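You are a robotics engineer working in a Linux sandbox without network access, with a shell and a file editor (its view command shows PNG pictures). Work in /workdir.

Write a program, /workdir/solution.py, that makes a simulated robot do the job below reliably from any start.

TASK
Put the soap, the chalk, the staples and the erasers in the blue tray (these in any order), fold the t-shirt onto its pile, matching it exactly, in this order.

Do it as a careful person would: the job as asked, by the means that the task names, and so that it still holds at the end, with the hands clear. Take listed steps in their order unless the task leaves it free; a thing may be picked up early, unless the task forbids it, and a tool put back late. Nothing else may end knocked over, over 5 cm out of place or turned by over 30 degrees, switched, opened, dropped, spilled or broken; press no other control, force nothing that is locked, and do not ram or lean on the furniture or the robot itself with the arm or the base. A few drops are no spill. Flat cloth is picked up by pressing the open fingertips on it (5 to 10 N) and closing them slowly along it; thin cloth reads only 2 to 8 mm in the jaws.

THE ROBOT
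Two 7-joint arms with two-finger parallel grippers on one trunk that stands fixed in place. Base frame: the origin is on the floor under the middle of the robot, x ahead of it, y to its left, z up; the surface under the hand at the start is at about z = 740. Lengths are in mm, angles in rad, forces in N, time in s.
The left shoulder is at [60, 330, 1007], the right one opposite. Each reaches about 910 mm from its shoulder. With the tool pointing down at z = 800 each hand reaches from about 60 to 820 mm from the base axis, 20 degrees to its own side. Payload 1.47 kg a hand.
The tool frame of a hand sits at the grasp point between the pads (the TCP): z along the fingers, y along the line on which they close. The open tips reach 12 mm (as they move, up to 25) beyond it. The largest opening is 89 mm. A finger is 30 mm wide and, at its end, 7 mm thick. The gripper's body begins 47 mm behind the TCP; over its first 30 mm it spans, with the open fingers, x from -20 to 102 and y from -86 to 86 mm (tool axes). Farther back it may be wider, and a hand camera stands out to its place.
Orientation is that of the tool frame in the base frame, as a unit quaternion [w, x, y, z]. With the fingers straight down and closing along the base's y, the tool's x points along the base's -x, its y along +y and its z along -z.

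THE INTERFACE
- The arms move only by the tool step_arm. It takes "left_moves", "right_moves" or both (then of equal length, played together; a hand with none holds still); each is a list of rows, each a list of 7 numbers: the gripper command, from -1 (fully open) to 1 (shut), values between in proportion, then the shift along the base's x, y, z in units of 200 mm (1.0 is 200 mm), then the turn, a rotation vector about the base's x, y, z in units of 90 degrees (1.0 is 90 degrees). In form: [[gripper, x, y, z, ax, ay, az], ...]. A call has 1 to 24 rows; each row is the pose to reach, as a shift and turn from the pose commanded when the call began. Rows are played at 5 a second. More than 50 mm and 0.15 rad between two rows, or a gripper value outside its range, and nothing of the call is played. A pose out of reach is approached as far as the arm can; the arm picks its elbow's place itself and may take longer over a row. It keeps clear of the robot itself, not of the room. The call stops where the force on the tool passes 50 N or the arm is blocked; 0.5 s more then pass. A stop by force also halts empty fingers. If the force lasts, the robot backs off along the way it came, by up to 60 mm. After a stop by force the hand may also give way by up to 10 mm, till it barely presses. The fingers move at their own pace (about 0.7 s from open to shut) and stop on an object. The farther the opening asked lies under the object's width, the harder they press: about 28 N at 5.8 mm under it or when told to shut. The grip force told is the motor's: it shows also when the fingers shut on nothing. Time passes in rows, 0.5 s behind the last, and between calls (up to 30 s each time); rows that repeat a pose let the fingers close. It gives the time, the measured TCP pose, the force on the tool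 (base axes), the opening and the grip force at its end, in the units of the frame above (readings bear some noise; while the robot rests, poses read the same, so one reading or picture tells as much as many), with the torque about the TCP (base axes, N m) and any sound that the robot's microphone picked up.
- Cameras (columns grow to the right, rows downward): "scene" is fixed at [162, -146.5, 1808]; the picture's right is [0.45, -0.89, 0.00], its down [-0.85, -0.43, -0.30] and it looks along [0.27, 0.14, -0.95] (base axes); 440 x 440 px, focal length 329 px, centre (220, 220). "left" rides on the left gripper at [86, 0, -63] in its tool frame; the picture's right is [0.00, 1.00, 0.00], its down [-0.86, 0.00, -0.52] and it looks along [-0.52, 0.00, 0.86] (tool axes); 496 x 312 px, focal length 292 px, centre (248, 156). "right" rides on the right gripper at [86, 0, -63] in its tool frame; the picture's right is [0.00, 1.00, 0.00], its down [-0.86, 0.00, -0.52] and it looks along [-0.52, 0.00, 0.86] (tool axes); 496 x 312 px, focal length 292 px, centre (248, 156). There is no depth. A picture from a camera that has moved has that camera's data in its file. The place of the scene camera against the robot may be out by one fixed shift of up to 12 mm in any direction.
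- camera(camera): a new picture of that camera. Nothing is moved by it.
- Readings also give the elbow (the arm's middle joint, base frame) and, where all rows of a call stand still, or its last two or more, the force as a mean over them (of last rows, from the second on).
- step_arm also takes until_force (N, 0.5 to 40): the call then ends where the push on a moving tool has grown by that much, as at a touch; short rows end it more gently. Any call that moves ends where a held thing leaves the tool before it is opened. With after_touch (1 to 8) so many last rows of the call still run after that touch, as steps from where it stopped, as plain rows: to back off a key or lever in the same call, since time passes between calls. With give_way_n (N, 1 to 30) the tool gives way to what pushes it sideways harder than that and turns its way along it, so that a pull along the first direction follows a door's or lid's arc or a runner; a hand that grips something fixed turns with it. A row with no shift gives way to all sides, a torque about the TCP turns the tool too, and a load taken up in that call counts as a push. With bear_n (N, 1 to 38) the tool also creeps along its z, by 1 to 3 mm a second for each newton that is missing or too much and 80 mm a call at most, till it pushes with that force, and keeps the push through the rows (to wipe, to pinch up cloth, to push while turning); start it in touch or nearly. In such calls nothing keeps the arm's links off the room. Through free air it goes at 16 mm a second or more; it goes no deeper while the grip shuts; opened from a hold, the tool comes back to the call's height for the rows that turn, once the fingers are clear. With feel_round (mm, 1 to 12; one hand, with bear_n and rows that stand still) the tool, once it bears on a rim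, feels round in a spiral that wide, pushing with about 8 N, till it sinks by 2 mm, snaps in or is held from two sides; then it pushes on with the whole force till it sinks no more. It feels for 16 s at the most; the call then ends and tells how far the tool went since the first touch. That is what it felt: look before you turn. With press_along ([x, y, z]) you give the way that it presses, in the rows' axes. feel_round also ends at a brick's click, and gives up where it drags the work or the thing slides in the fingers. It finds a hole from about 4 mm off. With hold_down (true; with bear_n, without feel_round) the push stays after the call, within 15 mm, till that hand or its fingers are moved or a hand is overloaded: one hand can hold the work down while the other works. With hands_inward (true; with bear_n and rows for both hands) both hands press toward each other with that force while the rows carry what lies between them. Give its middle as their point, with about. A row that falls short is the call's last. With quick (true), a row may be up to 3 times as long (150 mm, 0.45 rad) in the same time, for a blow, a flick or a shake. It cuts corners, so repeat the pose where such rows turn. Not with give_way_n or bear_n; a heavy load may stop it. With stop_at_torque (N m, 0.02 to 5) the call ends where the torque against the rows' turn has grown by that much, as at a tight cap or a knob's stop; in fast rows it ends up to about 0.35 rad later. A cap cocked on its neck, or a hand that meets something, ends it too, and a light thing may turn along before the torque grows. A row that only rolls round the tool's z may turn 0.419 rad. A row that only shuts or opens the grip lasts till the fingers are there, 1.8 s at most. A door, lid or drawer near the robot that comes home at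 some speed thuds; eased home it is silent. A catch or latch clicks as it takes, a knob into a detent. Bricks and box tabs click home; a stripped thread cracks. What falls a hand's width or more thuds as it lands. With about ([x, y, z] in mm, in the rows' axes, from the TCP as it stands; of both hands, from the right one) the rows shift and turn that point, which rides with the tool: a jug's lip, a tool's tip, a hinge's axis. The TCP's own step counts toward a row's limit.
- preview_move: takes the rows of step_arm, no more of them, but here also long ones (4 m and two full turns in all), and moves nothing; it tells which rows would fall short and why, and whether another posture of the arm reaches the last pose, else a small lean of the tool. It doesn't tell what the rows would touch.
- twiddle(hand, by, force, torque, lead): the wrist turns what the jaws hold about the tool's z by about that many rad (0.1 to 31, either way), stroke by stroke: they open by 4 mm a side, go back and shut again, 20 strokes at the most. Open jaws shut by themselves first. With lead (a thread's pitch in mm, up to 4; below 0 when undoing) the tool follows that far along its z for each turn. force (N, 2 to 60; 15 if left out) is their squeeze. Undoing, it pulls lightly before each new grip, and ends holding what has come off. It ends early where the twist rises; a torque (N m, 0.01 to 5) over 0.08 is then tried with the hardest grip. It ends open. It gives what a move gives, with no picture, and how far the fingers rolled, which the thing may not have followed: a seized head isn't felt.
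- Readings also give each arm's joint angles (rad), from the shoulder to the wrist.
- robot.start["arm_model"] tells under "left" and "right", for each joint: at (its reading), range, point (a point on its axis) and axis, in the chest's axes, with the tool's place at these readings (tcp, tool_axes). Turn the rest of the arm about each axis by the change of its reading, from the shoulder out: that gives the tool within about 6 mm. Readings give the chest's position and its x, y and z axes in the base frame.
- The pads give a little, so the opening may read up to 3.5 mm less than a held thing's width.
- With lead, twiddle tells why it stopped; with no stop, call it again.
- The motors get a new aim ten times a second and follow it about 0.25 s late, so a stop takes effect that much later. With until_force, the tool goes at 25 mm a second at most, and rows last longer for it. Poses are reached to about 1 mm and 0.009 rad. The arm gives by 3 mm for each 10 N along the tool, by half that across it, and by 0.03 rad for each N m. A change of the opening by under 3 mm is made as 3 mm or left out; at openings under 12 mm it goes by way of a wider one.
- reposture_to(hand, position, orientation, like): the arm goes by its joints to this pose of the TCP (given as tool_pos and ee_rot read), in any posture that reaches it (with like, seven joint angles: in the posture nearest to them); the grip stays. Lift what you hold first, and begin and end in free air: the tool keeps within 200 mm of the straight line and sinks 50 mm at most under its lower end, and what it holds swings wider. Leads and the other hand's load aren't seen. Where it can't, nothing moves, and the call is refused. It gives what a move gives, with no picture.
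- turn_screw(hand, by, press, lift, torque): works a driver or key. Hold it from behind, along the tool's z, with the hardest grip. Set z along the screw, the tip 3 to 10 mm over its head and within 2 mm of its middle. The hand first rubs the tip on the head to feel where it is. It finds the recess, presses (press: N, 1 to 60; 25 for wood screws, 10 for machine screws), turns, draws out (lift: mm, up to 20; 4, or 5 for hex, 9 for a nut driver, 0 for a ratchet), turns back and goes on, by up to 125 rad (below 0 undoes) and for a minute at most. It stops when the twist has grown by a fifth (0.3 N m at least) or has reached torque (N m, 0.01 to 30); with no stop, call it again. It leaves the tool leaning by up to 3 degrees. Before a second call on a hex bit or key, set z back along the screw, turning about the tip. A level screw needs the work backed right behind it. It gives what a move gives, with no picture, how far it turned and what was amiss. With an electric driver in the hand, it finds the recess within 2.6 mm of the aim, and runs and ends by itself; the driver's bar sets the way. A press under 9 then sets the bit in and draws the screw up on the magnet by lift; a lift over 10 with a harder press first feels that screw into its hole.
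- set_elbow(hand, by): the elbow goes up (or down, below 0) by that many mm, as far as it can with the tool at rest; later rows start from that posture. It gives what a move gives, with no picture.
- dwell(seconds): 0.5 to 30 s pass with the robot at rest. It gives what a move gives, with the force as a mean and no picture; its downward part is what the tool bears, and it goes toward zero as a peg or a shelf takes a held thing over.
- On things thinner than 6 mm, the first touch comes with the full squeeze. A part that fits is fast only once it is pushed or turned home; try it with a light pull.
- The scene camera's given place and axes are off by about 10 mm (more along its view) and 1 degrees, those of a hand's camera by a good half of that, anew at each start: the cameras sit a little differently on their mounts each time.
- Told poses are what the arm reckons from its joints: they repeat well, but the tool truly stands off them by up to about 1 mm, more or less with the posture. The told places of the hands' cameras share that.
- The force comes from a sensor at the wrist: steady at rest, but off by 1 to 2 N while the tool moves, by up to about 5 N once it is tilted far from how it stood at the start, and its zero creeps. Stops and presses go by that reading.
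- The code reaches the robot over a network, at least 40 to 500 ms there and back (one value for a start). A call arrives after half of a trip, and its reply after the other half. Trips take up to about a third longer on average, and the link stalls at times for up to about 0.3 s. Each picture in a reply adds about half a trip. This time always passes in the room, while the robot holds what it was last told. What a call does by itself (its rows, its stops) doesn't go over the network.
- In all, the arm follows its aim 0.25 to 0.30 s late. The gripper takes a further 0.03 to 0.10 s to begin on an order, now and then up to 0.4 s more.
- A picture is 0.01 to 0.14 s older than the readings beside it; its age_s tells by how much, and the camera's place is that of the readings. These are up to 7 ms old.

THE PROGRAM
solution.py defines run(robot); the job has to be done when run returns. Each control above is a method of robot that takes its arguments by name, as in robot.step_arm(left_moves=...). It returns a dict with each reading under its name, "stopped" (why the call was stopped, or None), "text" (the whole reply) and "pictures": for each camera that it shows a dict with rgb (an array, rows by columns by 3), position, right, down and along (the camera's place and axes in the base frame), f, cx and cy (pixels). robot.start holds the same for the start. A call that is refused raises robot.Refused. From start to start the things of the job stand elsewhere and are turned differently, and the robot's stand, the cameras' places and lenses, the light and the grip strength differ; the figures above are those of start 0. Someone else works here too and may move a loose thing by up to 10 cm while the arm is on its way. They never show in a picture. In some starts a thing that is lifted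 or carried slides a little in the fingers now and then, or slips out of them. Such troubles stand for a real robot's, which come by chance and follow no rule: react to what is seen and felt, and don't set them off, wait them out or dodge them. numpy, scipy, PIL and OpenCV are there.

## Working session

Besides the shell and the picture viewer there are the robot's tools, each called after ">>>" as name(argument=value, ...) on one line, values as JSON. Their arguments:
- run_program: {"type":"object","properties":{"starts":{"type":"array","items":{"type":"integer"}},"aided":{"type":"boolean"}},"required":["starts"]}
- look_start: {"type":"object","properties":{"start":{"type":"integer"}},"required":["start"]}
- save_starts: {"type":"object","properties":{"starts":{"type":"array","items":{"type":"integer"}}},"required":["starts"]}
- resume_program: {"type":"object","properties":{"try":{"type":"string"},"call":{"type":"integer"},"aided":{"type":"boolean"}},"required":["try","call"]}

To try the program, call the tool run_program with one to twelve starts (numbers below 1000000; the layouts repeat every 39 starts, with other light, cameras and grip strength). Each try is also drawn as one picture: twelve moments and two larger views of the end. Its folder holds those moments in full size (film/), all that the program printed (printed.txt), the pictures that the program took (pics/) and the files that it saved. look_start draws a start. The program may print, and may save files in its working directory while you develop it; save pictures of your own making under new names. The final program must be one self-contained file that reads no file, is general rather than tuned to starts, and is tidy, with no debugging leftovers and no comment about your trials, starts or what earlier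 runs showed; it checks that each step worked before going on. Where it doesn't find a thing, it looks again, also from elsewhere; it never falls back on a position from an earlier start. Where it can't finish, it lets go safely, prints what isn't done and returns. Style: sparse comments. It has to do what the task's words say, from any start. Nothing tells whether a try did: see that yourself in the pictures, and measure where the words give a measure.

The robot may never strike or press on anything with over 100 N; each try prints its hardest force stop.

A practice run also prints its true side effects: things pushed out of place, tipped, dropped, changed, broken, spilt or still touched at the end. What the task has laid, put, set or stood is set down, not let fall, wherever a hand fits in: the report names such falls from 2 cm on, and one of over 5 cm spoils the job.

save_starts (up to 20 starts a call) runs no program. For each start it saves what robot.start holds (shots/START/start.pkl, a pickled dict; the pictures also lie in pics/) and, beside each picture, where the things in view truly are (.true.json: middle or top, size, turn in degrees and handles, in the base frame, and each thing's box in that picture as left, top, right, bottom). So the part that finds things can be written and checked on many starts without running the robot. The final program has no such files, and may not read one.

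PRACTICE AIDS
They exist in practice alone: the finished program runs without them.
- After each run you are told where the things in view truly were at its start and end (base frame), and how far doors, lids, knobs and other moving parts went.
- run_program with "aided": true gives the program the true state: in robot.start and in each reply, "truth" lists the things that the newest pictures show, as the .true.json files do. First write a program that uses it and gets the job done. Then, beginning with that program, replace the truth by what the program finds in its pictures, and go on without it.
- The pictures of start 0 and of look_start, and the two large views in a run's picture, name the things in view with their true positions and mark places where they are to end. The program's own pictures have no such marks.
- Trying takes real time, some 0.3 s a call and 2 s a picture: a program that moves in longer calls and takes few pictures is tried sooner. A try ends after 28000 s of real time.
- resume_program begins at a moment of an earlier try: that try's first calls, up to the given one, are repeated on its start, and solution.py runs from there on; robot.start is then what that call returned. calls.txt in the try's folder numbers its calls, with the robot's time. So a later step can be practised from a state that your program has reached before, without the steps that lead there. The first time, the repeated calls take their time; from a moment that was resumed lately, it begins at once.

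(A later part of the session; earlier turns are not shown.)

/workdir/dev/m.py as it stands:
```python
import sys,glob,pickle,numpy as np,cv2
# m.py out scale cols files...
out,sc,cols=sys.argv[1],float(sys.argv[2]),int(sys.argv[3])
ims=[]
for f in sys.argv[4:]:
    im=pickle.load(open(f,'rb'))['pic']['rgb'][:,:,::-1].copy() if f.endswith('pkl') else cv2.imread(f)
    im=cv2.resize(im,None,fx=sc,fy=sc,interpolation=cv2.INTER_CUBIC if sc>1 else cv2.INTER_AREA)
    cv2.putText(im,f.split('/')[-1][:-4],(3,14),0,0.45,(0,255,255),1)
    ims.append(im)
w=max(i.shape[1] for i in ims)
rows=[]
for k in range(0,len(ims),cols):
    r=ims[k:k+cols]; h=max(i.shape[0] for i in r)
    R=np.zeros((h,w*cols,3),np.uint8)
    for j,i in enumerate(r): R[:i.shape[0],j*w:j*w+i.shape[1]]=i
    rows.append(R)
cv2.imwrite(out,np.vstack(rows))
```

```bash
cd /workdir; for s in 0 3 18; do echo == $s; ls runs/009_start$s | tr '\n' ' '; echo; cut -c1-260 runs/009_start$s/log.txt; done
```

```text
== 0
calls.txt film film.png log.txt pics printed.txt s001_left_cal0.pkl s002_left_cal1.pkl s003_left_cal2.pkl s004_left_soap.pkl s005_right_erasers.pkl s006_right_staples.pkl s007_right_chalk.pkl s008_left_heap.pkl s009_left_long.pkl s010_left_long.pkl s011_left_diag.pkl s012_left_shoulders.pkl s013_left_sleeve.pkl s014_left_side.pkl s015_left_sleeve.pkl s016_left_side.pkl s017_left_packet.pkl s018_right_carry.pkl s019_right_carry.pkl s020_left_end.pkl s021_left_endside.pkl solution.py 
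[0] VAR 0
[89] boxes t=75.6 l:[400, 450, 1000] F[-0.2, 0.0, 0.5] o54.1 g0.1 r:[400, -330, 1000] F[0.1, 0.3, -0.1] o48.1 g0.1
[98] repost right [-2.279, 0.752, 2.482, 2.391, -0.463, 1.311, 0.234] [0.901, -0.777, -0.684, 2.389, -0.489, 1.325, 0.255]
[100] LOOK heap t=83 ([[676.0, 209.0, 741.0], [604.0, 200.0, 741.0], [547.0, 302.0, 741.0], [652.0, 127.0, 741.0]], [513.0, 226.0, 745.0], 0.2)
[132] pinch t=88.0 l:[652, 119, 746] F[-0.2, 1.1, 6.0] o2.3 g28.0 r:[400, -330, 1000] F[0.0, 0.0, -0.1] o88.9 g0.1
[246] laid1 t=97.2 l:[800, 391, 760] F[-0.4, -0.5, 0.8] o2.1 g28.0 r:[400, -330, 1000] F[0.4, 0.0, -0.3] o88.9 g0.1
[303] LOOK long t=102 ([[605.0, 257.0, 768.0], [556.0, 159.0, 741.0], [503.0, 143.0, 750.0], [811.0, 384.0, 758.0]], [609.0, 317.0, 759.0], 0.36)
[303] L 407.71398265722047
[338] pinch t=107.0 l:[499, 155, 743] F[0.7, 1.2, 7.8] o2.3 g28.3 r:[400, -330, 1000] F[0.6, 0.4, -0.2] o88.9 g0.0
[467] laid1 t=116.1 l:[800, 391, 760] F[-0.1, 0.4, 0.8] o2.3 g27.8 r:[400, -330, 1000] F[0.1, 0.5, -0.5] o88.9 g0.0
[505] LOOK long t=121 ([[380.0, 139.0, 744.0], [528.0, 194.0, 754.0], [811.0, 387.0, 771.0], [496.0, 118.0, 746.0]], [666.0, 285.0, 742.0], 0.4)
[505] L 511.1972516566855
[543] pinch t=126.6 l:[804, 378, 746] F[-2.6, -0.3, 6.9] o3.6 g27.9 r:[381, 151, 744] F[-0.1, -0.9, 6.9] o2.1 g28.5
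[604] hung t=130.8 l:[419, 564, 1040] F[-0.3, -1.2, 0.0] o3.6 g28.1 r:[207, 127, 1040] F[0.5, 1.3, -0.4] o2.1 g27.5
[662] laid2 t=134.9 l:[716, 421, 756] F[-0.4, -0.3, 1.7] o3.6 g28.2 r:[504, -17, 756] F[0.8, 0.9, 0.4] o2.1 g27.7
[712] LOOK diag t=141 ([[500.0, -15.0, 742.0], [471.0, 240.0, 742.0], [755.0, 410.0, 764.0], [303.0, 258.0, 749.0]], [506.0, 425.0, 742.0], 0.69)
[745] pinch t=146.9 l:[619, 426, 743] F[-1.7, -0.6, 7.1] o3.1 g27.8 r:[413, 363, 748] F[-0.3, -0.7, 6.4] o2.3 g28.1
[792] hung t=151.4 l:[270, 320, 1180] F[0.2, -4.3, -0.1] o3.1 g27.7 r:[270, 84, 1180] F[0.1, 4.7, -0.7] o2.3 g28.2
[851] laid2 t=155.9 l:[725, 320, 756] F[0.0, -3.6, 1.1] o3.1 g27.6 r:[725, 84, 756] F[-0.9, 4.1, 0.1] o2.3 g27.7
[892] LOOK shoulders t=162 ([[407.0, 72.0, 749.0], [369.0, 308.0, 742.0], [633.0, 364.0, 777.0], [648.0, 11.0, 752.0]], [774.0, 207.0, 742.0], 0.84)
[918] pinch t=167.4 l:[625, 29, 745] F[-1.3, 1.3, 6.4] o3.9 g27.9 r:[399, -331, 995] F[0.0, 0.1, 0.1] o88.9 g0.0
[943] flipped t=169.6 l:[618, 188, 754] F[0.2, -0.1, 1.0] o3.9 g27.9 r:[399, -331, 995] F[-0.2, 0.1, -0.1] o88.9 g0.1
[976] LOOK sleeve t=174 ([[412.0, 67.0, 746.0], [369.0, 308.0, 742.0], [634.0, 363.0, 776.0], [603.0, 159.0, 774.0]], [772.0, 203.0, 742.0], 0.7)
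[1004] pinch t=178.7 l:[440, 79, 746] F[-0.3, 1.2, 6.8] o2.9 g28.3 r:[400, -330, 1000] F[0.2, 0.4, -0.2] o88.9 g0.1
[1020] flipped t=180.2 l:[438, 122, 754] F[-0.1, -0.3, 1.0] o2.9 g27.8 r:[400, -330, 1000] F[0.1, 0.4, -0.4] o88.9 g0.0
[1044] LOOK side t=185 ([[401.0, 98.0, 759.0], [364.0, 297.0, 742.0], [626.0, 357.0, 776.0], [601.0, 153.0, 773.0]], [772.0, 204.0, 742.0], 0.67)
[1071] pinch t=190.5 l:[605, 337, 743] F[-0.3, -0.9, 7.1] o3.9 g27.8 r:[400, -330, 1000] F[0.0, 0.1, 0.1] o88.9 g0.1
[1085] flipped t=192.0 l:[609, 245, 754] F[-0.2, 0.3, 1.1] o3.9 g27.8 r:[400, -330, 1000] F[0.1, 0.2, -0.1] o88.9 g0.2
[1121] repost left [2.431, 0.59, -2.424, 1.892, 0.393, 1.166, -0.031] [0.019, -0.389, 0.255, 1.885, -0.052, 1.112, 0.29]
[1123] LOOK sleeve t=201 ([[401.0, 98.0, 757.0], [400.0, 311.0, 742.0], [592.0, 294.0, 776.0], [600.0, 159.0, 772.0]], [765.0, 220.0, 742.0], 0.55)
[1181] pinch t=209.8 l:[430, 302, 743] F[-1.0, -0.5, 6.8] o4.7 g5.6 r:[400, -330, 1001] F[0.0, 0.0, -0.1] o88.9 g0.0
[1193] flipped t=211.3 l:[430, 266, 754] F[0.4, 0.1, 1.2] o4.7 g4.9 r:[400, -330, 1001] F[0.3, 0.5, -0.3] o88.9 g0.0
[1214] LOOK side t=216 ([[401.0, 96.0, 756.0], [399.0, 272.0, 755.0], [591.0, 298.0, 776.0], [600.0, 159.0, 772.0]], [765.0, 220.0, 742.0], 0.53)
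[1232] pinch t=221.5 l:[370, 190, 743] F[-1.4, 1.1, 7.5] o1.6 g27.7 r:[401, -330, 1000] F[-0.2, 0.3, -0.1] o88.9 g0.1
[1258] flipped t=225.1 l:[713, 204, 762] F[-0.4, -0.2, 0.1] o1.6 g27.9 r:[401, -330, 1000] F[0.0, 0.3, 0.0] o88.9 g0.2
[1283] LOOK packet t=231 ([[597.0, 198.0, 761.0], [532.0, 196.0, 752.0], [584.0, 311.0, 769.0], [606.0, 157.0, 765.0]], [765.0, 220.0, 742.0], 0.42)
[1309] pinch t=236.6 l:[420, 212, 743] F[-1.3, -0.3, 6.6] o1.6 g28.0 r:[400, -330, 1000] F[-0.1, 0.1, 0.1] o88.9 g0.1
[1461] placed t=253.5 l:[435, 545, 802] F[1.2, 0.2, 2.0] o1.6 g28.0 r:[450, -147, 1000] F[-1.6, 1.0, 0.8] o88.9 g0.0
[1490] LOOK end t=259 ([[587.0, 532.0, 830.0], [536.0, 577.0, 810.0], [730.0, 608.0, 752.0], [578.0, 507.0, 813.0]], [660.0, 394.0, 742.0], 0.35)
[1490] {'name': 'teal t-shirt', 'centre': [608.0, 520.0, 789.0], 'corners': [[428.0, 573.0, 810.0], [552.0, 394.0, 758.0], [713.0, 401.0, 759.0], [730.0, 608.0, 752.0]], 'top_z': 855.0, 'own_corners': [[587.0, 532.0, 830.0], [536.0, 577.0, 810.0], [730.0, 608.
== 3
calls.txt film film.png log.txt pics printed.txt s001_left_cal0.pkl s002_left_cal1.pkl s003_left_cal2.pkl s004_left_soap.pkl s005_right_erasers.pkl s006_right_staples.pkl s007_right_chalk.pkl s008_left_heap.pkl s009_left_long.pkl s010_left_long.pkl s011_left_long.pkl s012_left_diag.pkl s013_left_shoulders.pkl s014_left_hem.pkl s015_left_sleeve.pkl s016_left_side.pkl s017_left_sleeve.pkl s018_left_side.pkl s019_left_packet.pkl s020_right_carry.pkl s021_right_carry.pkl s022_left_end.pkl s023_left_endside.pkl solution.py 
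[0] VAR 0
[107] boxes t=74.8 l:[400, 450, 1000] F[-0.3, -0.2, -0.3] o54.1 g0.1 r:[400, -330, 1000] F[-0.2, 0.2, 0.0] o48.1 g0.1
[111] LOOK heap t=78 ([[643.0, 106.0, 741.0], [623.0, 156.0, 742.0], [640.0, 266.0, 741.0], [708.0, 110.0, 741.0]], [651.0, 180.0, 796.0], 0.18)
[136] pinch t=82.0 l:[727, 98, 750] F[0.1, 0.5, 4.3] o2.3 g27.7 r:[400, -329, 1000] F[-0.2, 0.1, 0.3] o88.8 g0.1
[226] laid1 t=91.6 l:[850, 332, 760] F[-0.7, -0.7, 0.5] o2.3 g27.8 r:[400, -329, 1000] F[-0.3, 0.0, 0.1] o88.8 g0.0
[260] LOOK long t=96 ([[588.0, 216.0, 768.0], [523.0, 112.0, 746.0], [613.0, 161.0, 741.0], [803.0, 299.0, 783.0]], [753.0, 257.0, 748.0], 0.34)
[260] L 412.31900521404253
[289] pinch t=101.3 l:[530, 116, 743] F[-2.1, 0.9, 7.8] o2.8 g27.8 r:[400, -330, 1000] F[-0.1, 0.0, 0.3] o88.8 g0.1
[447] laid1 t=111.6 l:[850, 332, 760] F[-0.4, 0.1, 0.2] o2.8 g27.7 r:[400, -330, 1000] F[-0.2, 0.0, 0.1] o88.8 g0.1
[504] repost left [2.196, 0.456, -2.108, 1.702, 0.353, 1.134, 0.087] [-0.037, -0.178, 0.403, 1.689, -0.14, 1.11, 0.41]
[506] LOOK long t=121 ([[666.0, 172.0, 778.0], [852.0, 333.0, 767.0], [661.0, 110.0, 764.0], [464.0, 221.0, 741.0]], [535.0, 120.0, 759.0], 0.45)
[506] L 453.1240016792
[547] pinch t=126.9 l:[456, 209, 745] F[-0.3, 0.2, 6.4] o2.3 g27.8 r:[400, -330, 999] F[-0.1, 0.1, 0.1] o88.8 g0.1
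[672] laid1 t=136.9 l:[850, 332, 760] F[-0.5, 0.0, 0.1] o2.3 g27.6 r:[400, -330, 999] F[-0.2, -0.1, 0.3] o88.8 g0.1
[707] LOOK long t=142 ([[561.0, 220.0, 759.0], [517.0, 21.0, 755.0], [507.0, 119.0, 741.0], [841.0, 319.0, 759.0]], [742.0, 145.0, 743.0], 0.4)
[707] L 466.4486309903334
[745] pinch t=147.6 l:[856, 314, 751] F[-2.1, 0.2, 6.4] o2.8 g27.7 r:[523, 33, 743] F[-1.4, 0.3, 6.8] o3.2 g27.9
[807] hung t=151.9 l:[459, 496, 1040] F[0.1, -0.5, -0.3] o2.8 g28.1 r:[267, 99, 1040] F[0.0, 0.3, 0.0] o3.2 g28.5
[849] laid2 t=156.0 l:[756, 353, 756] F[-0.1, 0.0, 0.9] o2.8 g27.7 r:[564, -45, 756] F[-0.3, 0.1, 0.2] o3.2 g27.8
[890] LOOK diag t=162 ([[503.0, 182.0, 756.0], [562.0, -61.0, 752.0], [325.0, 195.0, 744.0], [770.0, 331.0, 759.0]], [522.0, 365.0, 743.0], 0.67)
[939] pinch t=169.2 l:[644, 343, 746] F[-0.4, -1.4, 6.3] o3.9 g27.9 r:[428, 303, 744] F[-0.8, -1.3, 6.7] o3.2 g28.0
[997] hung t=173.7 l:[305, 272, 1180] F[0.1, -2.7, -0.6] o3.9 g27.3 r:[305, 36, 1180] F[-0.3, 2.7, 0.1] o3.2 g27.3
[1064] laid2 t=178.1 l:[775, 272, 756] F[0.2, -2.5, 0.7] o3.9 g28.2 r:[775, 36, 756] F[-0.3, 2.3, 0.8] o3.2 g27.9
[1099] LOOK shoulders t=184 ([[503.0, 345.0, 742.0], [439.0, 78.0, 742.0], [722.0, -72.0, 741.0], [690.0, 310.0, 748.0]], [733.0, 143.0, 746.0], 0.76)
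[1122] pinch t=189.8 l:[501, 324, 743] F[-1.4, -0.1, 8.5] o3.7 g27.4 r:[444, 99, 743] F[0.7, 0.3, 6.6] o3.2 g28.3
[1162] hung t=194.0 l:[305, 279, 1180] F[0.3, -0.9, -0.7] o3.7 g28.6 r:[305, 29, 1180] F[-0.3, 1.3, -0.1] o3.2 g27.4
[1213] laid2 t=199.2 l:[775, 279, 756] F[0.2, -1.0, -0.1] o3.7 g27.8 r:[775, 29, 756] F[-0.6, 1.3, 0.4] o3.2 g28.2
[1242] LOOK hem t=205 ([[774.0, 290.0, 754.0], [771.0, 27.0, 754.0], [475.0, -71.0, 748.0], [546.0, 297.0, 741.0]], [388.0, 164.0, 743.0], 0.87)
[1267] pinch t=210.7 l:[568, 278, 744] F[0.6, -0.5, 6.4] o3.2 g28.2 r:[399, -330, 996] F[-0.3, 0.0, 0.1] o88.8 g0.0
[1281] flipped t=212.2 l:[567, 228, 754] F[0.5, 0.9, 0.9] o3.2 g28.1 r:[399, -330, 996] F[-0.3, -0.1, 0.0] o88.8 g0.1
[1302] LOOK sleeve t=217 ([[749.0, 293.0, 754.0], [771.0, 31.0, 754.0], [474.0, -65.0, 749.0], [553.0, 262.0, 741.0]], [396.0, 177.0, 743.0], 0.78)
[1369] pinch t=226.1 l:[721, 282, 744] F[0.6, -0.8, 5.9] o6.4 g3.7 r:[400, -330, 1000] F[-0.3, -0.2, 0.2] o88.8 g0.0
[1386] flipped t=227.6 l:[720, 219, 754] F[0.4, 0.7, 1.7] o3.9 g27.7 r:[400, -330, 1000] F[-0.4, -0.3, 0.0] o88.8 g0.1
[1414] LOOK side t=233 ([[745.0, 217.0, 777.0], [773.0, 38.0, 754.0], [474.0, -65.0, 749.0], [554.0, 265.0, 741.0]], [396.0, 177.0, 743.0], 0.74)
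[1436] pinch t=238.1 l:[495, -46, 744] F[-0.3, 1.0, 7.1] o3.9 g26.7 r:[400, -330, 1001] F[-0.4, -0.1, 0.4] o88.8 g0.1
[1460] flipped t=240.8 l:[500, 188, 754] F[0.1, 0.6, 2.0] o3.7 g26.4 r:[400, -330, 1001] F[-0.5, -0.2, 0.2] o88.8 g0.0
[1489] LOOK sleeve t=246 ([[745.0, 216.0, 777.0], [741.0, 45.0, 755.0], [490.0, 226.0, 772.0], [554.0, 265.0, 741.0]], [398.0, 164.0, 742.0], 0.54)
[1521] pinch t=251.1 l:[714, 56, 745] F[1.5, 0.9, 6.6] o4.4 g27.8 r:[400, -330, 1000] F[-0.6, -0.1, 0.2] o88.8 g0.0
[1535] flipped t=252.6 l:[713, 79, 754] F[0.1, -0.1, 0.4] o4.4 g27.7 r:[400, -330, 1000] F[-0.5, -0.1, 0.2] o88.8 g0.1
[1567] LOOK side t=258 ([[749.0, 209.0, 777.0], [746.0, 42.0, 761.0], [502.0, 228.0, 770.0], [555.0, 266.0, 741.0]], [398.0, 164.0, 742.0], 0.54)
[1591] pinch t=264.2 l:[770, 156, 748] F[-1.9, 0.4, 8.0] o3.7 g28.3 r:[400, -330, 1000] F[-0.5, -0.4, 0.2] o88.8 g0.1
[1625] flipped t=267.9 l:[448, 163, 762] F[0.2, 0.1, 1.3] o3.7 g28.0 r:[400, -330, 1000] F[-0.8, 0.0, 0.3] o88.8 g0.0
[1655] LOOK packet t=273 ([[532.0, 188.0, 781.0], [538.0, 152.0, 774.0], [500.0, 226.0, 761.0], [559.0, 269.0, 741.0]], [403.0, 161.0, 742.0], 0.3)
[1691] pinch t=279.0 l:[580, 192, 747] F[-1.3, -0.1, 8.6] o5.5 g21.9 r:[400, -330, 1000] F[-0.6, -0.1, 0.4] o88.8 g0.2
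[1819] placed t=293.3 l:[465, 505, 802] F[2.6, 0.2, 4.4] o5.5 g21.5 r:[500, -184, 1000] F[-0.7, -0.2, -0.3] o88.8 g0.1
[1854] LOOK end t=300 ([[582.0, 596.0, 785.0], [640.0, 409.0, 802.0], [516.0, 540.0, 796.0], [604.0, 610.0, 815.0]], [627.0, 502.0, 797.0], 0.27)
[1854] {'name': 'teal t-shirt', 'centre': [537.0, 504.0, 808.0], 'corners': [[455.0, 556.0, 815.0], [511.0, 388.0, 788.0], [627.0, 389.0, 798.0], [582.0, 627.0, 801.0]], 'top_z': 846.0, 'own_corners': [[582.0, 596.0, 785.0], [640.0, 409.0, 802.0], [516.0, 540.
== 18
calls.txt film film.png log.txt pics printed.txt s001_left_cal0.pkl s002_left_cal1.pkl s003_left_cal2.pkl s004_left_soap.pkl s005_right_erasers.pkl s006_right_staples.pkl s007_right_chalk.pkl s008_left_heap.pkl s009_left_long.pkl s010_left_long.pkl s011_left_long.pkl s012_left_diag.pkl s013_left_shoulders.pkl s014_left_hem.pkl s015_left_sleeve.pkl s016_left_side.pkl s017_left_sleeve.pkl s018_left_side.pkl s019_left_packet.pkl s020_right_carry.pkl s021_right_carry.pkl s022_left_end.pkl s023_left_endside.pkl solution.py 
[0] VAR 1
[90] boxes t=77.8 l:[400, 450, 1000] F[0.5, 0.0, -0.4] o54.0 g0.1 r:[400, -330, 1000] F[-0.4, -0.3, -0.5] o48.1 g0.1
[94] LOOK heap t=80 ([[474.0, 218.0, 741.0], [546.0, 227.0, 741.0], [602.0, 124.0, 741.0], [498.0, 299.0, 741.0]], [637.0, 200.0, 745.0], 0.21)
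[119] pinch t=85.1 l:[487, 309, 743] F[-2.6, 0.6, 10.3] o0.0 g22.7 r:[399, -329, 1000] F[-0.3, 0.0, 0.1] o88.8 g0.0
[158] LOOK long t=90 ([[474.0, 218.0, 741.0], [546.0, 227.0, 741.0], [602.0, 124.0, 741.0], [500.0, 291.0, 741.0]], [637.0, 200.0, 745.0], 0.2)
[184] pinch t=94.3 l:[604, 128, 745] F[-1.3, 1.2, 6.7] o3.1 g27.6 r:[400, -330, 1000] F[-0.4, 0.4, 0.1] o88.8 g0.1
[338] laid1 t=104.1 l:[750, 377, 760] F[-0.6, 0.1, -0.3] o2.7 g27.3 r:[400, -330, 1000] F[-0.3, 0.3, -0.2] o88.8 g0.1
[378] LOOK long t=109 ([[379.0, 178.0, 742.0], [542.0, 195.0, 776.0], [759.0, 372.0, 753.0], [455.0, 97.0, 756.0]], [548.0, 298.0, 759.0], 0.42)
[378] L 446.93458227647653
[408] pinch t=113.3 l:[394, 188, 743] F[0.4, 1.7, 6.4] o2.7 g27.9 r:[400, -330, 1000] F[-0.5, 0.4, 0.1] o88.8 g0.0
[534] laid1 t=122.6 l:[750, 377, 760] F[-0.6, -0.2, -0.1] o2.7 g27.6 r:[400, -330, 1000] F[-0.2, 0.2, -0.3] o88.8 g0.1
[568] LOOK long t=127 ([[760.0, 371.0, 760.0], [492.0, 270.0, 749.0], [352.0, 138.0, 769.0], [590.0, 210.0, 741.0]], [413.0, 225.0, 745.0], 0.29)
[568] L 501.3645576053155
[613] pinch t=133.1 l:[761, 380, 745] F[-2.2, -0.7, 6.3] o2.3 g27.4 r:[357, 141, 746] F[0.8, 0.2, 6.2] o3.6 g28.3
[675] hung t=137.7 l:[374, 556, 1040] F[-0.8, -1.1, -0.6] o2.3 g28.0 r:[166, 127, 1040] F[0.2, 1.1, -0.5] o3.6 g28.0
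[727] laid2 t=140.9 l:[664, 415, 756] F[-1.5, 0.0, -0.1] o2.3 g27.7 r:[456, -13, 756] F[-0.1, 1.3, 0.6] o3.6 g27.9
[766] LOOK diag t=145 ([[676.0, 408.0, 765.0], [479.0, 214.0, 745.0], [487.0, -25.0, 760.0], [371.0, 402.0, 747.0]], [349.0, 149.0, 742.0], 0.63)
[793] pinch t=150.8 l:[354, 261, 743] F[-0.1, -0.6, 7.4] o3.1 g28.2 r:[416, 60, 743] F[-0.9, 1.3, 7.3] o3.1 g27.8
[842] hung t=154.6 l:[270, 318, 1180] F[-0.3, -7.3, -0.4] o3.1 g28.0 r:[270, 84, 1180] F[-0.1, 7.0, -0.5] o3.1 g28.0
[895] laid2 t=158.6 l:[700, 318, 756] F[-0.5, -4.2, 0.6] o3.1 g27.9 r:[700, 84, 756] F[-0.6, 5.1, 0.0] o3.1 g28.3
[936] LOOK shoulders t=165 ([[359.0, 365.0, 751.0], [356.0, 73.0, 742.0], [659.0, -32.0, 750.0], [678.0, 426.0, 752.0]], [657.0, 195.0, 748.0], 0.81)
[983] pinch t=172.0 l:[368, 343, 743] F[-1.8, 0.5, 6.1] o3.1 g27.8 r:[372, 96, 743] F[-0.6, -0.5, 8.0] o3.6 g28.2
[1023] hung t=175.2 l:[270, 326, 1180] F[-0.4, -0.3, -0.7] o3.1 g27.2 r:[270, 76, 1180] F[-0.3, 0.1, -0.7] o3.6 g28.0
[1061] laid2 t=180.0 l:[700, 326, 756] F[0.0, 0.2, -0.4] o3.1 g27.5 r:[700, 76, 756] F[-0.5, -0.2, 0.0] o3.6 g27.8
[1089] LOOK hem t=186 ([[723.0, 343.0, 756.0], [718.0, 64.0, 759.0], [411.0, -41.0, 751.0], [395.0, 413.0, 748.0]], [311.0, 183.0, 742.0], 0.96)
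[1153] pinch t=194.7 l:[418, 397, 743] F[-0.8, -1.1, 7.2] o5.2 g5.5 r:[399, -331, 996] F[-0.3, -0.1, -0.2] o88.8 g0.1
[1177] flipped t=197.3 l:[429, 165, 754] F[0.1, -0.5, 0.6] o4.8 g4.2 r:[399, -331, 996] F[-0.6, -0.1, -0.1] o88.8 g0.0
[1202] LOOK sleeve t=202 ([[737.0, 271.0, 748.0], [720.0, 63.0, 760.0], [411.0, -41.0, 751.0], [431.0, 140.0, 780.0]], [315.0, 188.0, 742.0], 0.72)
[1230] pinch t=207.6 l:[709, 260, 745] F[-0.5, 0.6, 6.3] o5.7 g19.1 r:[400, -330, 1000] F[-0.7, -0.3, -0.2] o88.8 g0.1
[1244] flipped t=209.0 l:[706, 330, 754] F[0.0, -0.6, 0.9] o5.2 g18.6 r:[400, -330, 1000] F[-0.8, 0.0, -0.1] o88.8 g0.1
[1272] LOOK side t=214 ([[740.0, 326.0, 754.0], [749.0, 138.0, 752.0], [462.0, -29.0, 749.0], [467.0, 128.0, 753.0]], [327.0, 186.0, 742.0], 0.7)
[1300] pinch t=219.5 l:[483, -11, 743] F[-0.7, 0.6, 6.0] o3.6 g27.3 r:[400, -330, 999] F[-0.4, 0.0, -0.1] o88.8 g0.1
[1325] flipped t=221.7 l:[472, 208, 754] F[-0.8, 0.2, 0.3] o3.6 g27.9 r:[400, -330, 999] F[-0.2, 0.1, -0.1] o88.8 g0.0
[1358] LOOK sleeve t=226 ([[740.0, 324.0, 751.0], [749.0, 138.0, 753.0], [453.0, 242.0, 766.0], [477.0, 141.0, 762.0]], [333.0, 176.0, 742.0], 0.56)
[1415] pinch t=235.7 l:[721, 146, 743] F[-0.7, -0.9, 7.1] o4.4 g4.9 r:[400, -330, 1000] F[-0.5, 0.0, -0.1] o88.8 g0.0
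[1427] flipped t=237.2 l:[724, 76, 754] F[0.1, 0.0, -0.3] o4.4 g3.9 r:[400, -330, 1000] F[-0.6, -0.1, 0.0] o88.8 g0.0
[1450] LOOK side t=243 ([[779.0, 243.0, 752.0], [749.0, 63.0, 757.0], [478.0, 231.0, 766.0], [476.0, 125.0, 760.0]], [343.0, 195.0, 742.0], 0.56)
[1504] pinch t=252.1 l:[754, 206, 744] F[0.0, -0.2, 6.5] o3.6 g6.0 r:[400, -330, 1000] F[-0.9, 0.0, 0.0] o88.8 g0.0
[1537] flipped t=256.3 l:[355, 185, 762] F[0.5, 0.1, 0.7] o3.6 g4.9 r:[400, -330, 1000] F[-0.7, -0.2, -0.1] o88.8 g0.0
[1561] LOOK packet t=262 ([[321.0, 201.0, 744.0], [469.0, 194.0, 777.0], [481.0, 224.0, 760.0], [487.0, 124.0, 757.0]], [361.0, 200.0, 742.0], 0.25)
[1607] pinch t=267.9 l:[529, 174, 750] F[-2.3, 0.0, 7.9] o8.8 g27.9 r:[400, -330, 1000] F[-0.3, 0.1, -0.1] o88.8 g0.0
[1761] placed t=282.2 l:[353, 550, 802] F[2.3, 0.2, 5.6] o8.8 g27.7 r:[400, -135, 1000] F[0.0, -1.3, -1.6] o88.8 g0.1
[1801] LOOK end t=289 ([[526.0, 596.0, 795.0], [518.0, 459.0, 793.0], [369.0, 607.0, 799.0], [399.0, 495.0, 800.0]], [525.0, 561.0, 798.0], 0.27)
[1801] {'name': 'teal t-shirt', 'centre': [410.0, 552.0, 806.0], 'corners': [[333.0, 642.0, 808.0], [358.0, 439.0, 802.0], [518.0, 459.0, 793.0], [520.0, 616.0, 803.0]], 'top_z': 847.0, 'own_corners': [[526.0, 596.0, 795.0], [518.0, 459.0, 793.0], [369.0, 607.
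```

```bash
cd /workdir; f(){ ls runs/009_start$1/s*_left_{heap,long,diag,shoulders,hem,sleeve,side,packet,end}.pkl 2>/dev/null | sort; }; python3 dev/vis.py v/a.png 2.0 6 $(f 18) $(f 3); python3 dev/vis.py v/b.png 2.0 6 $(f 0) $(f 29)
```

```text
(no output)
```

View /workdir/v/a.png

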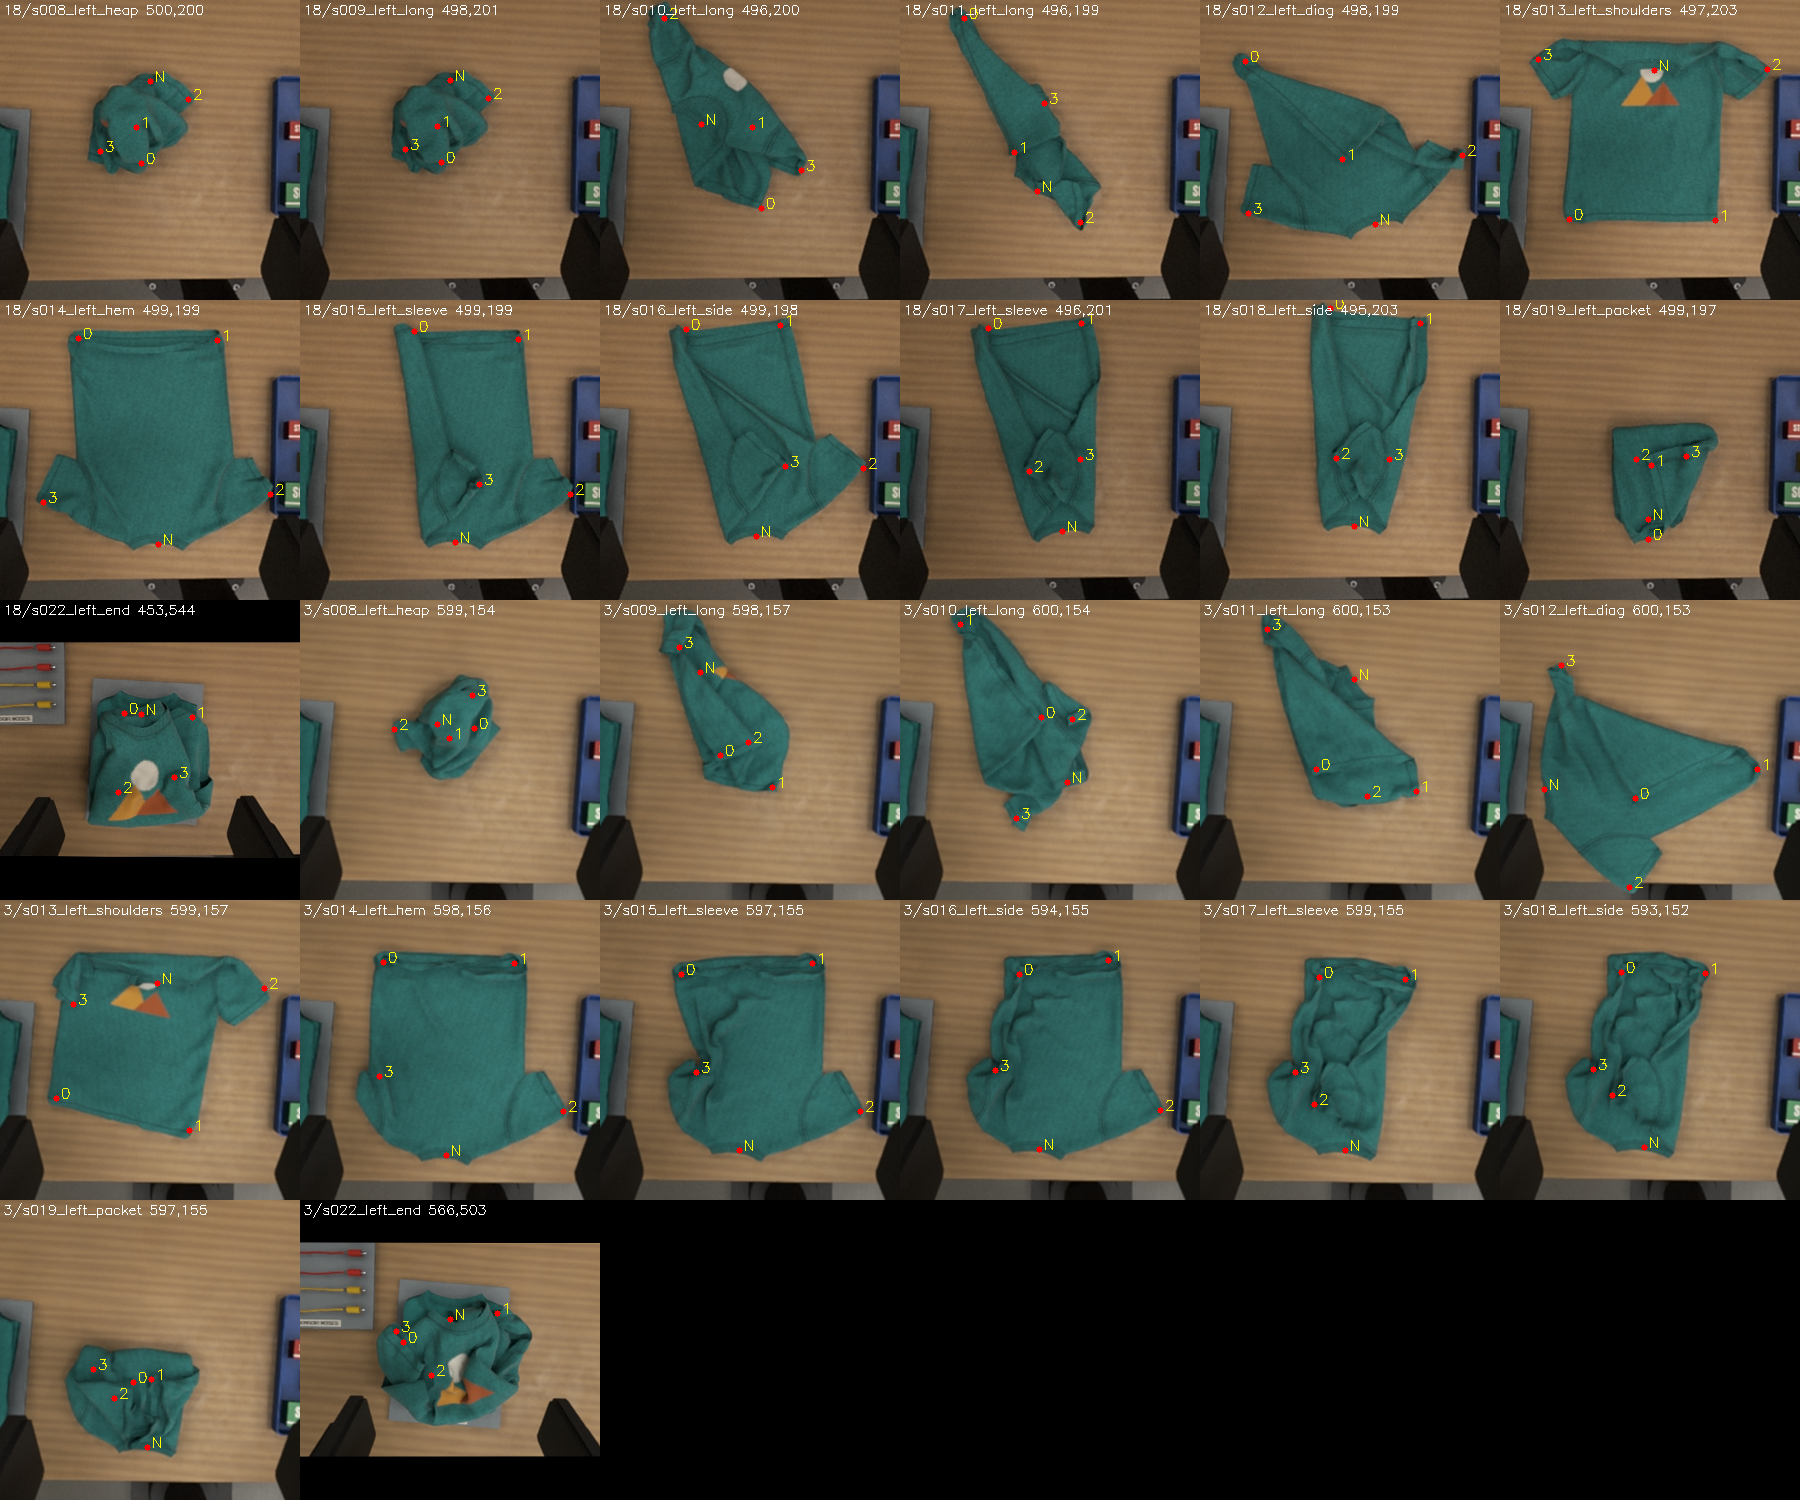

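View /workdir/v/b.png

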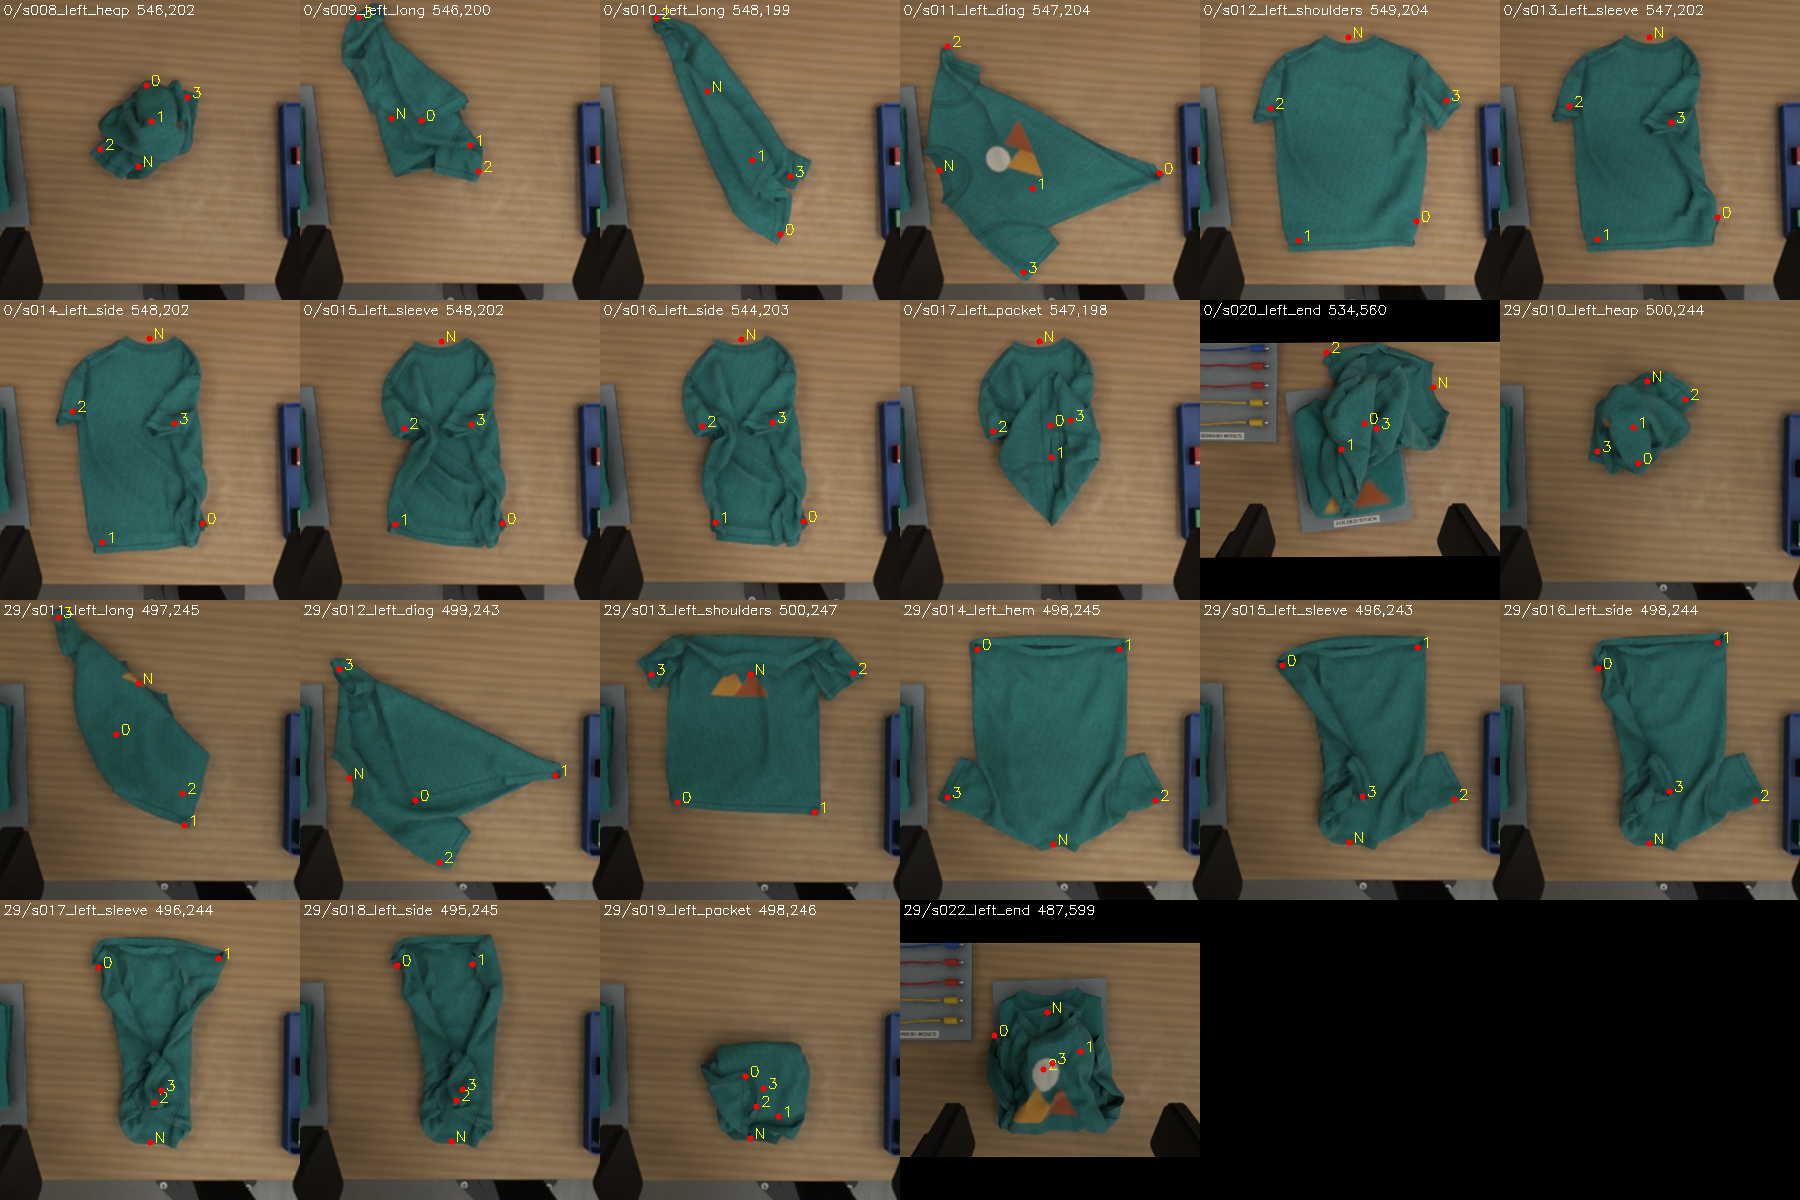

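```bash
cd /workdir; f(){ ls runs/009_start$1/s*_left_{long,diag,shoulders,hem,sleeve,side,packet,end}.pkl 2>/dev/null | sort; }; python3 dev/vis.py v/a.png 2.4 7 $(f 6) $(f 7) $(f 14); python3 dev/vis.py v/b.png 2.4 7 $(f 23) $(f 36) $(f 1); python3 dev/m.py v/c.png 1.2 3 runs/009_start{18,29}/s*carry.pkl runs/009_start{18,29}/s*endside.pkl
```

```text
(no output)
```

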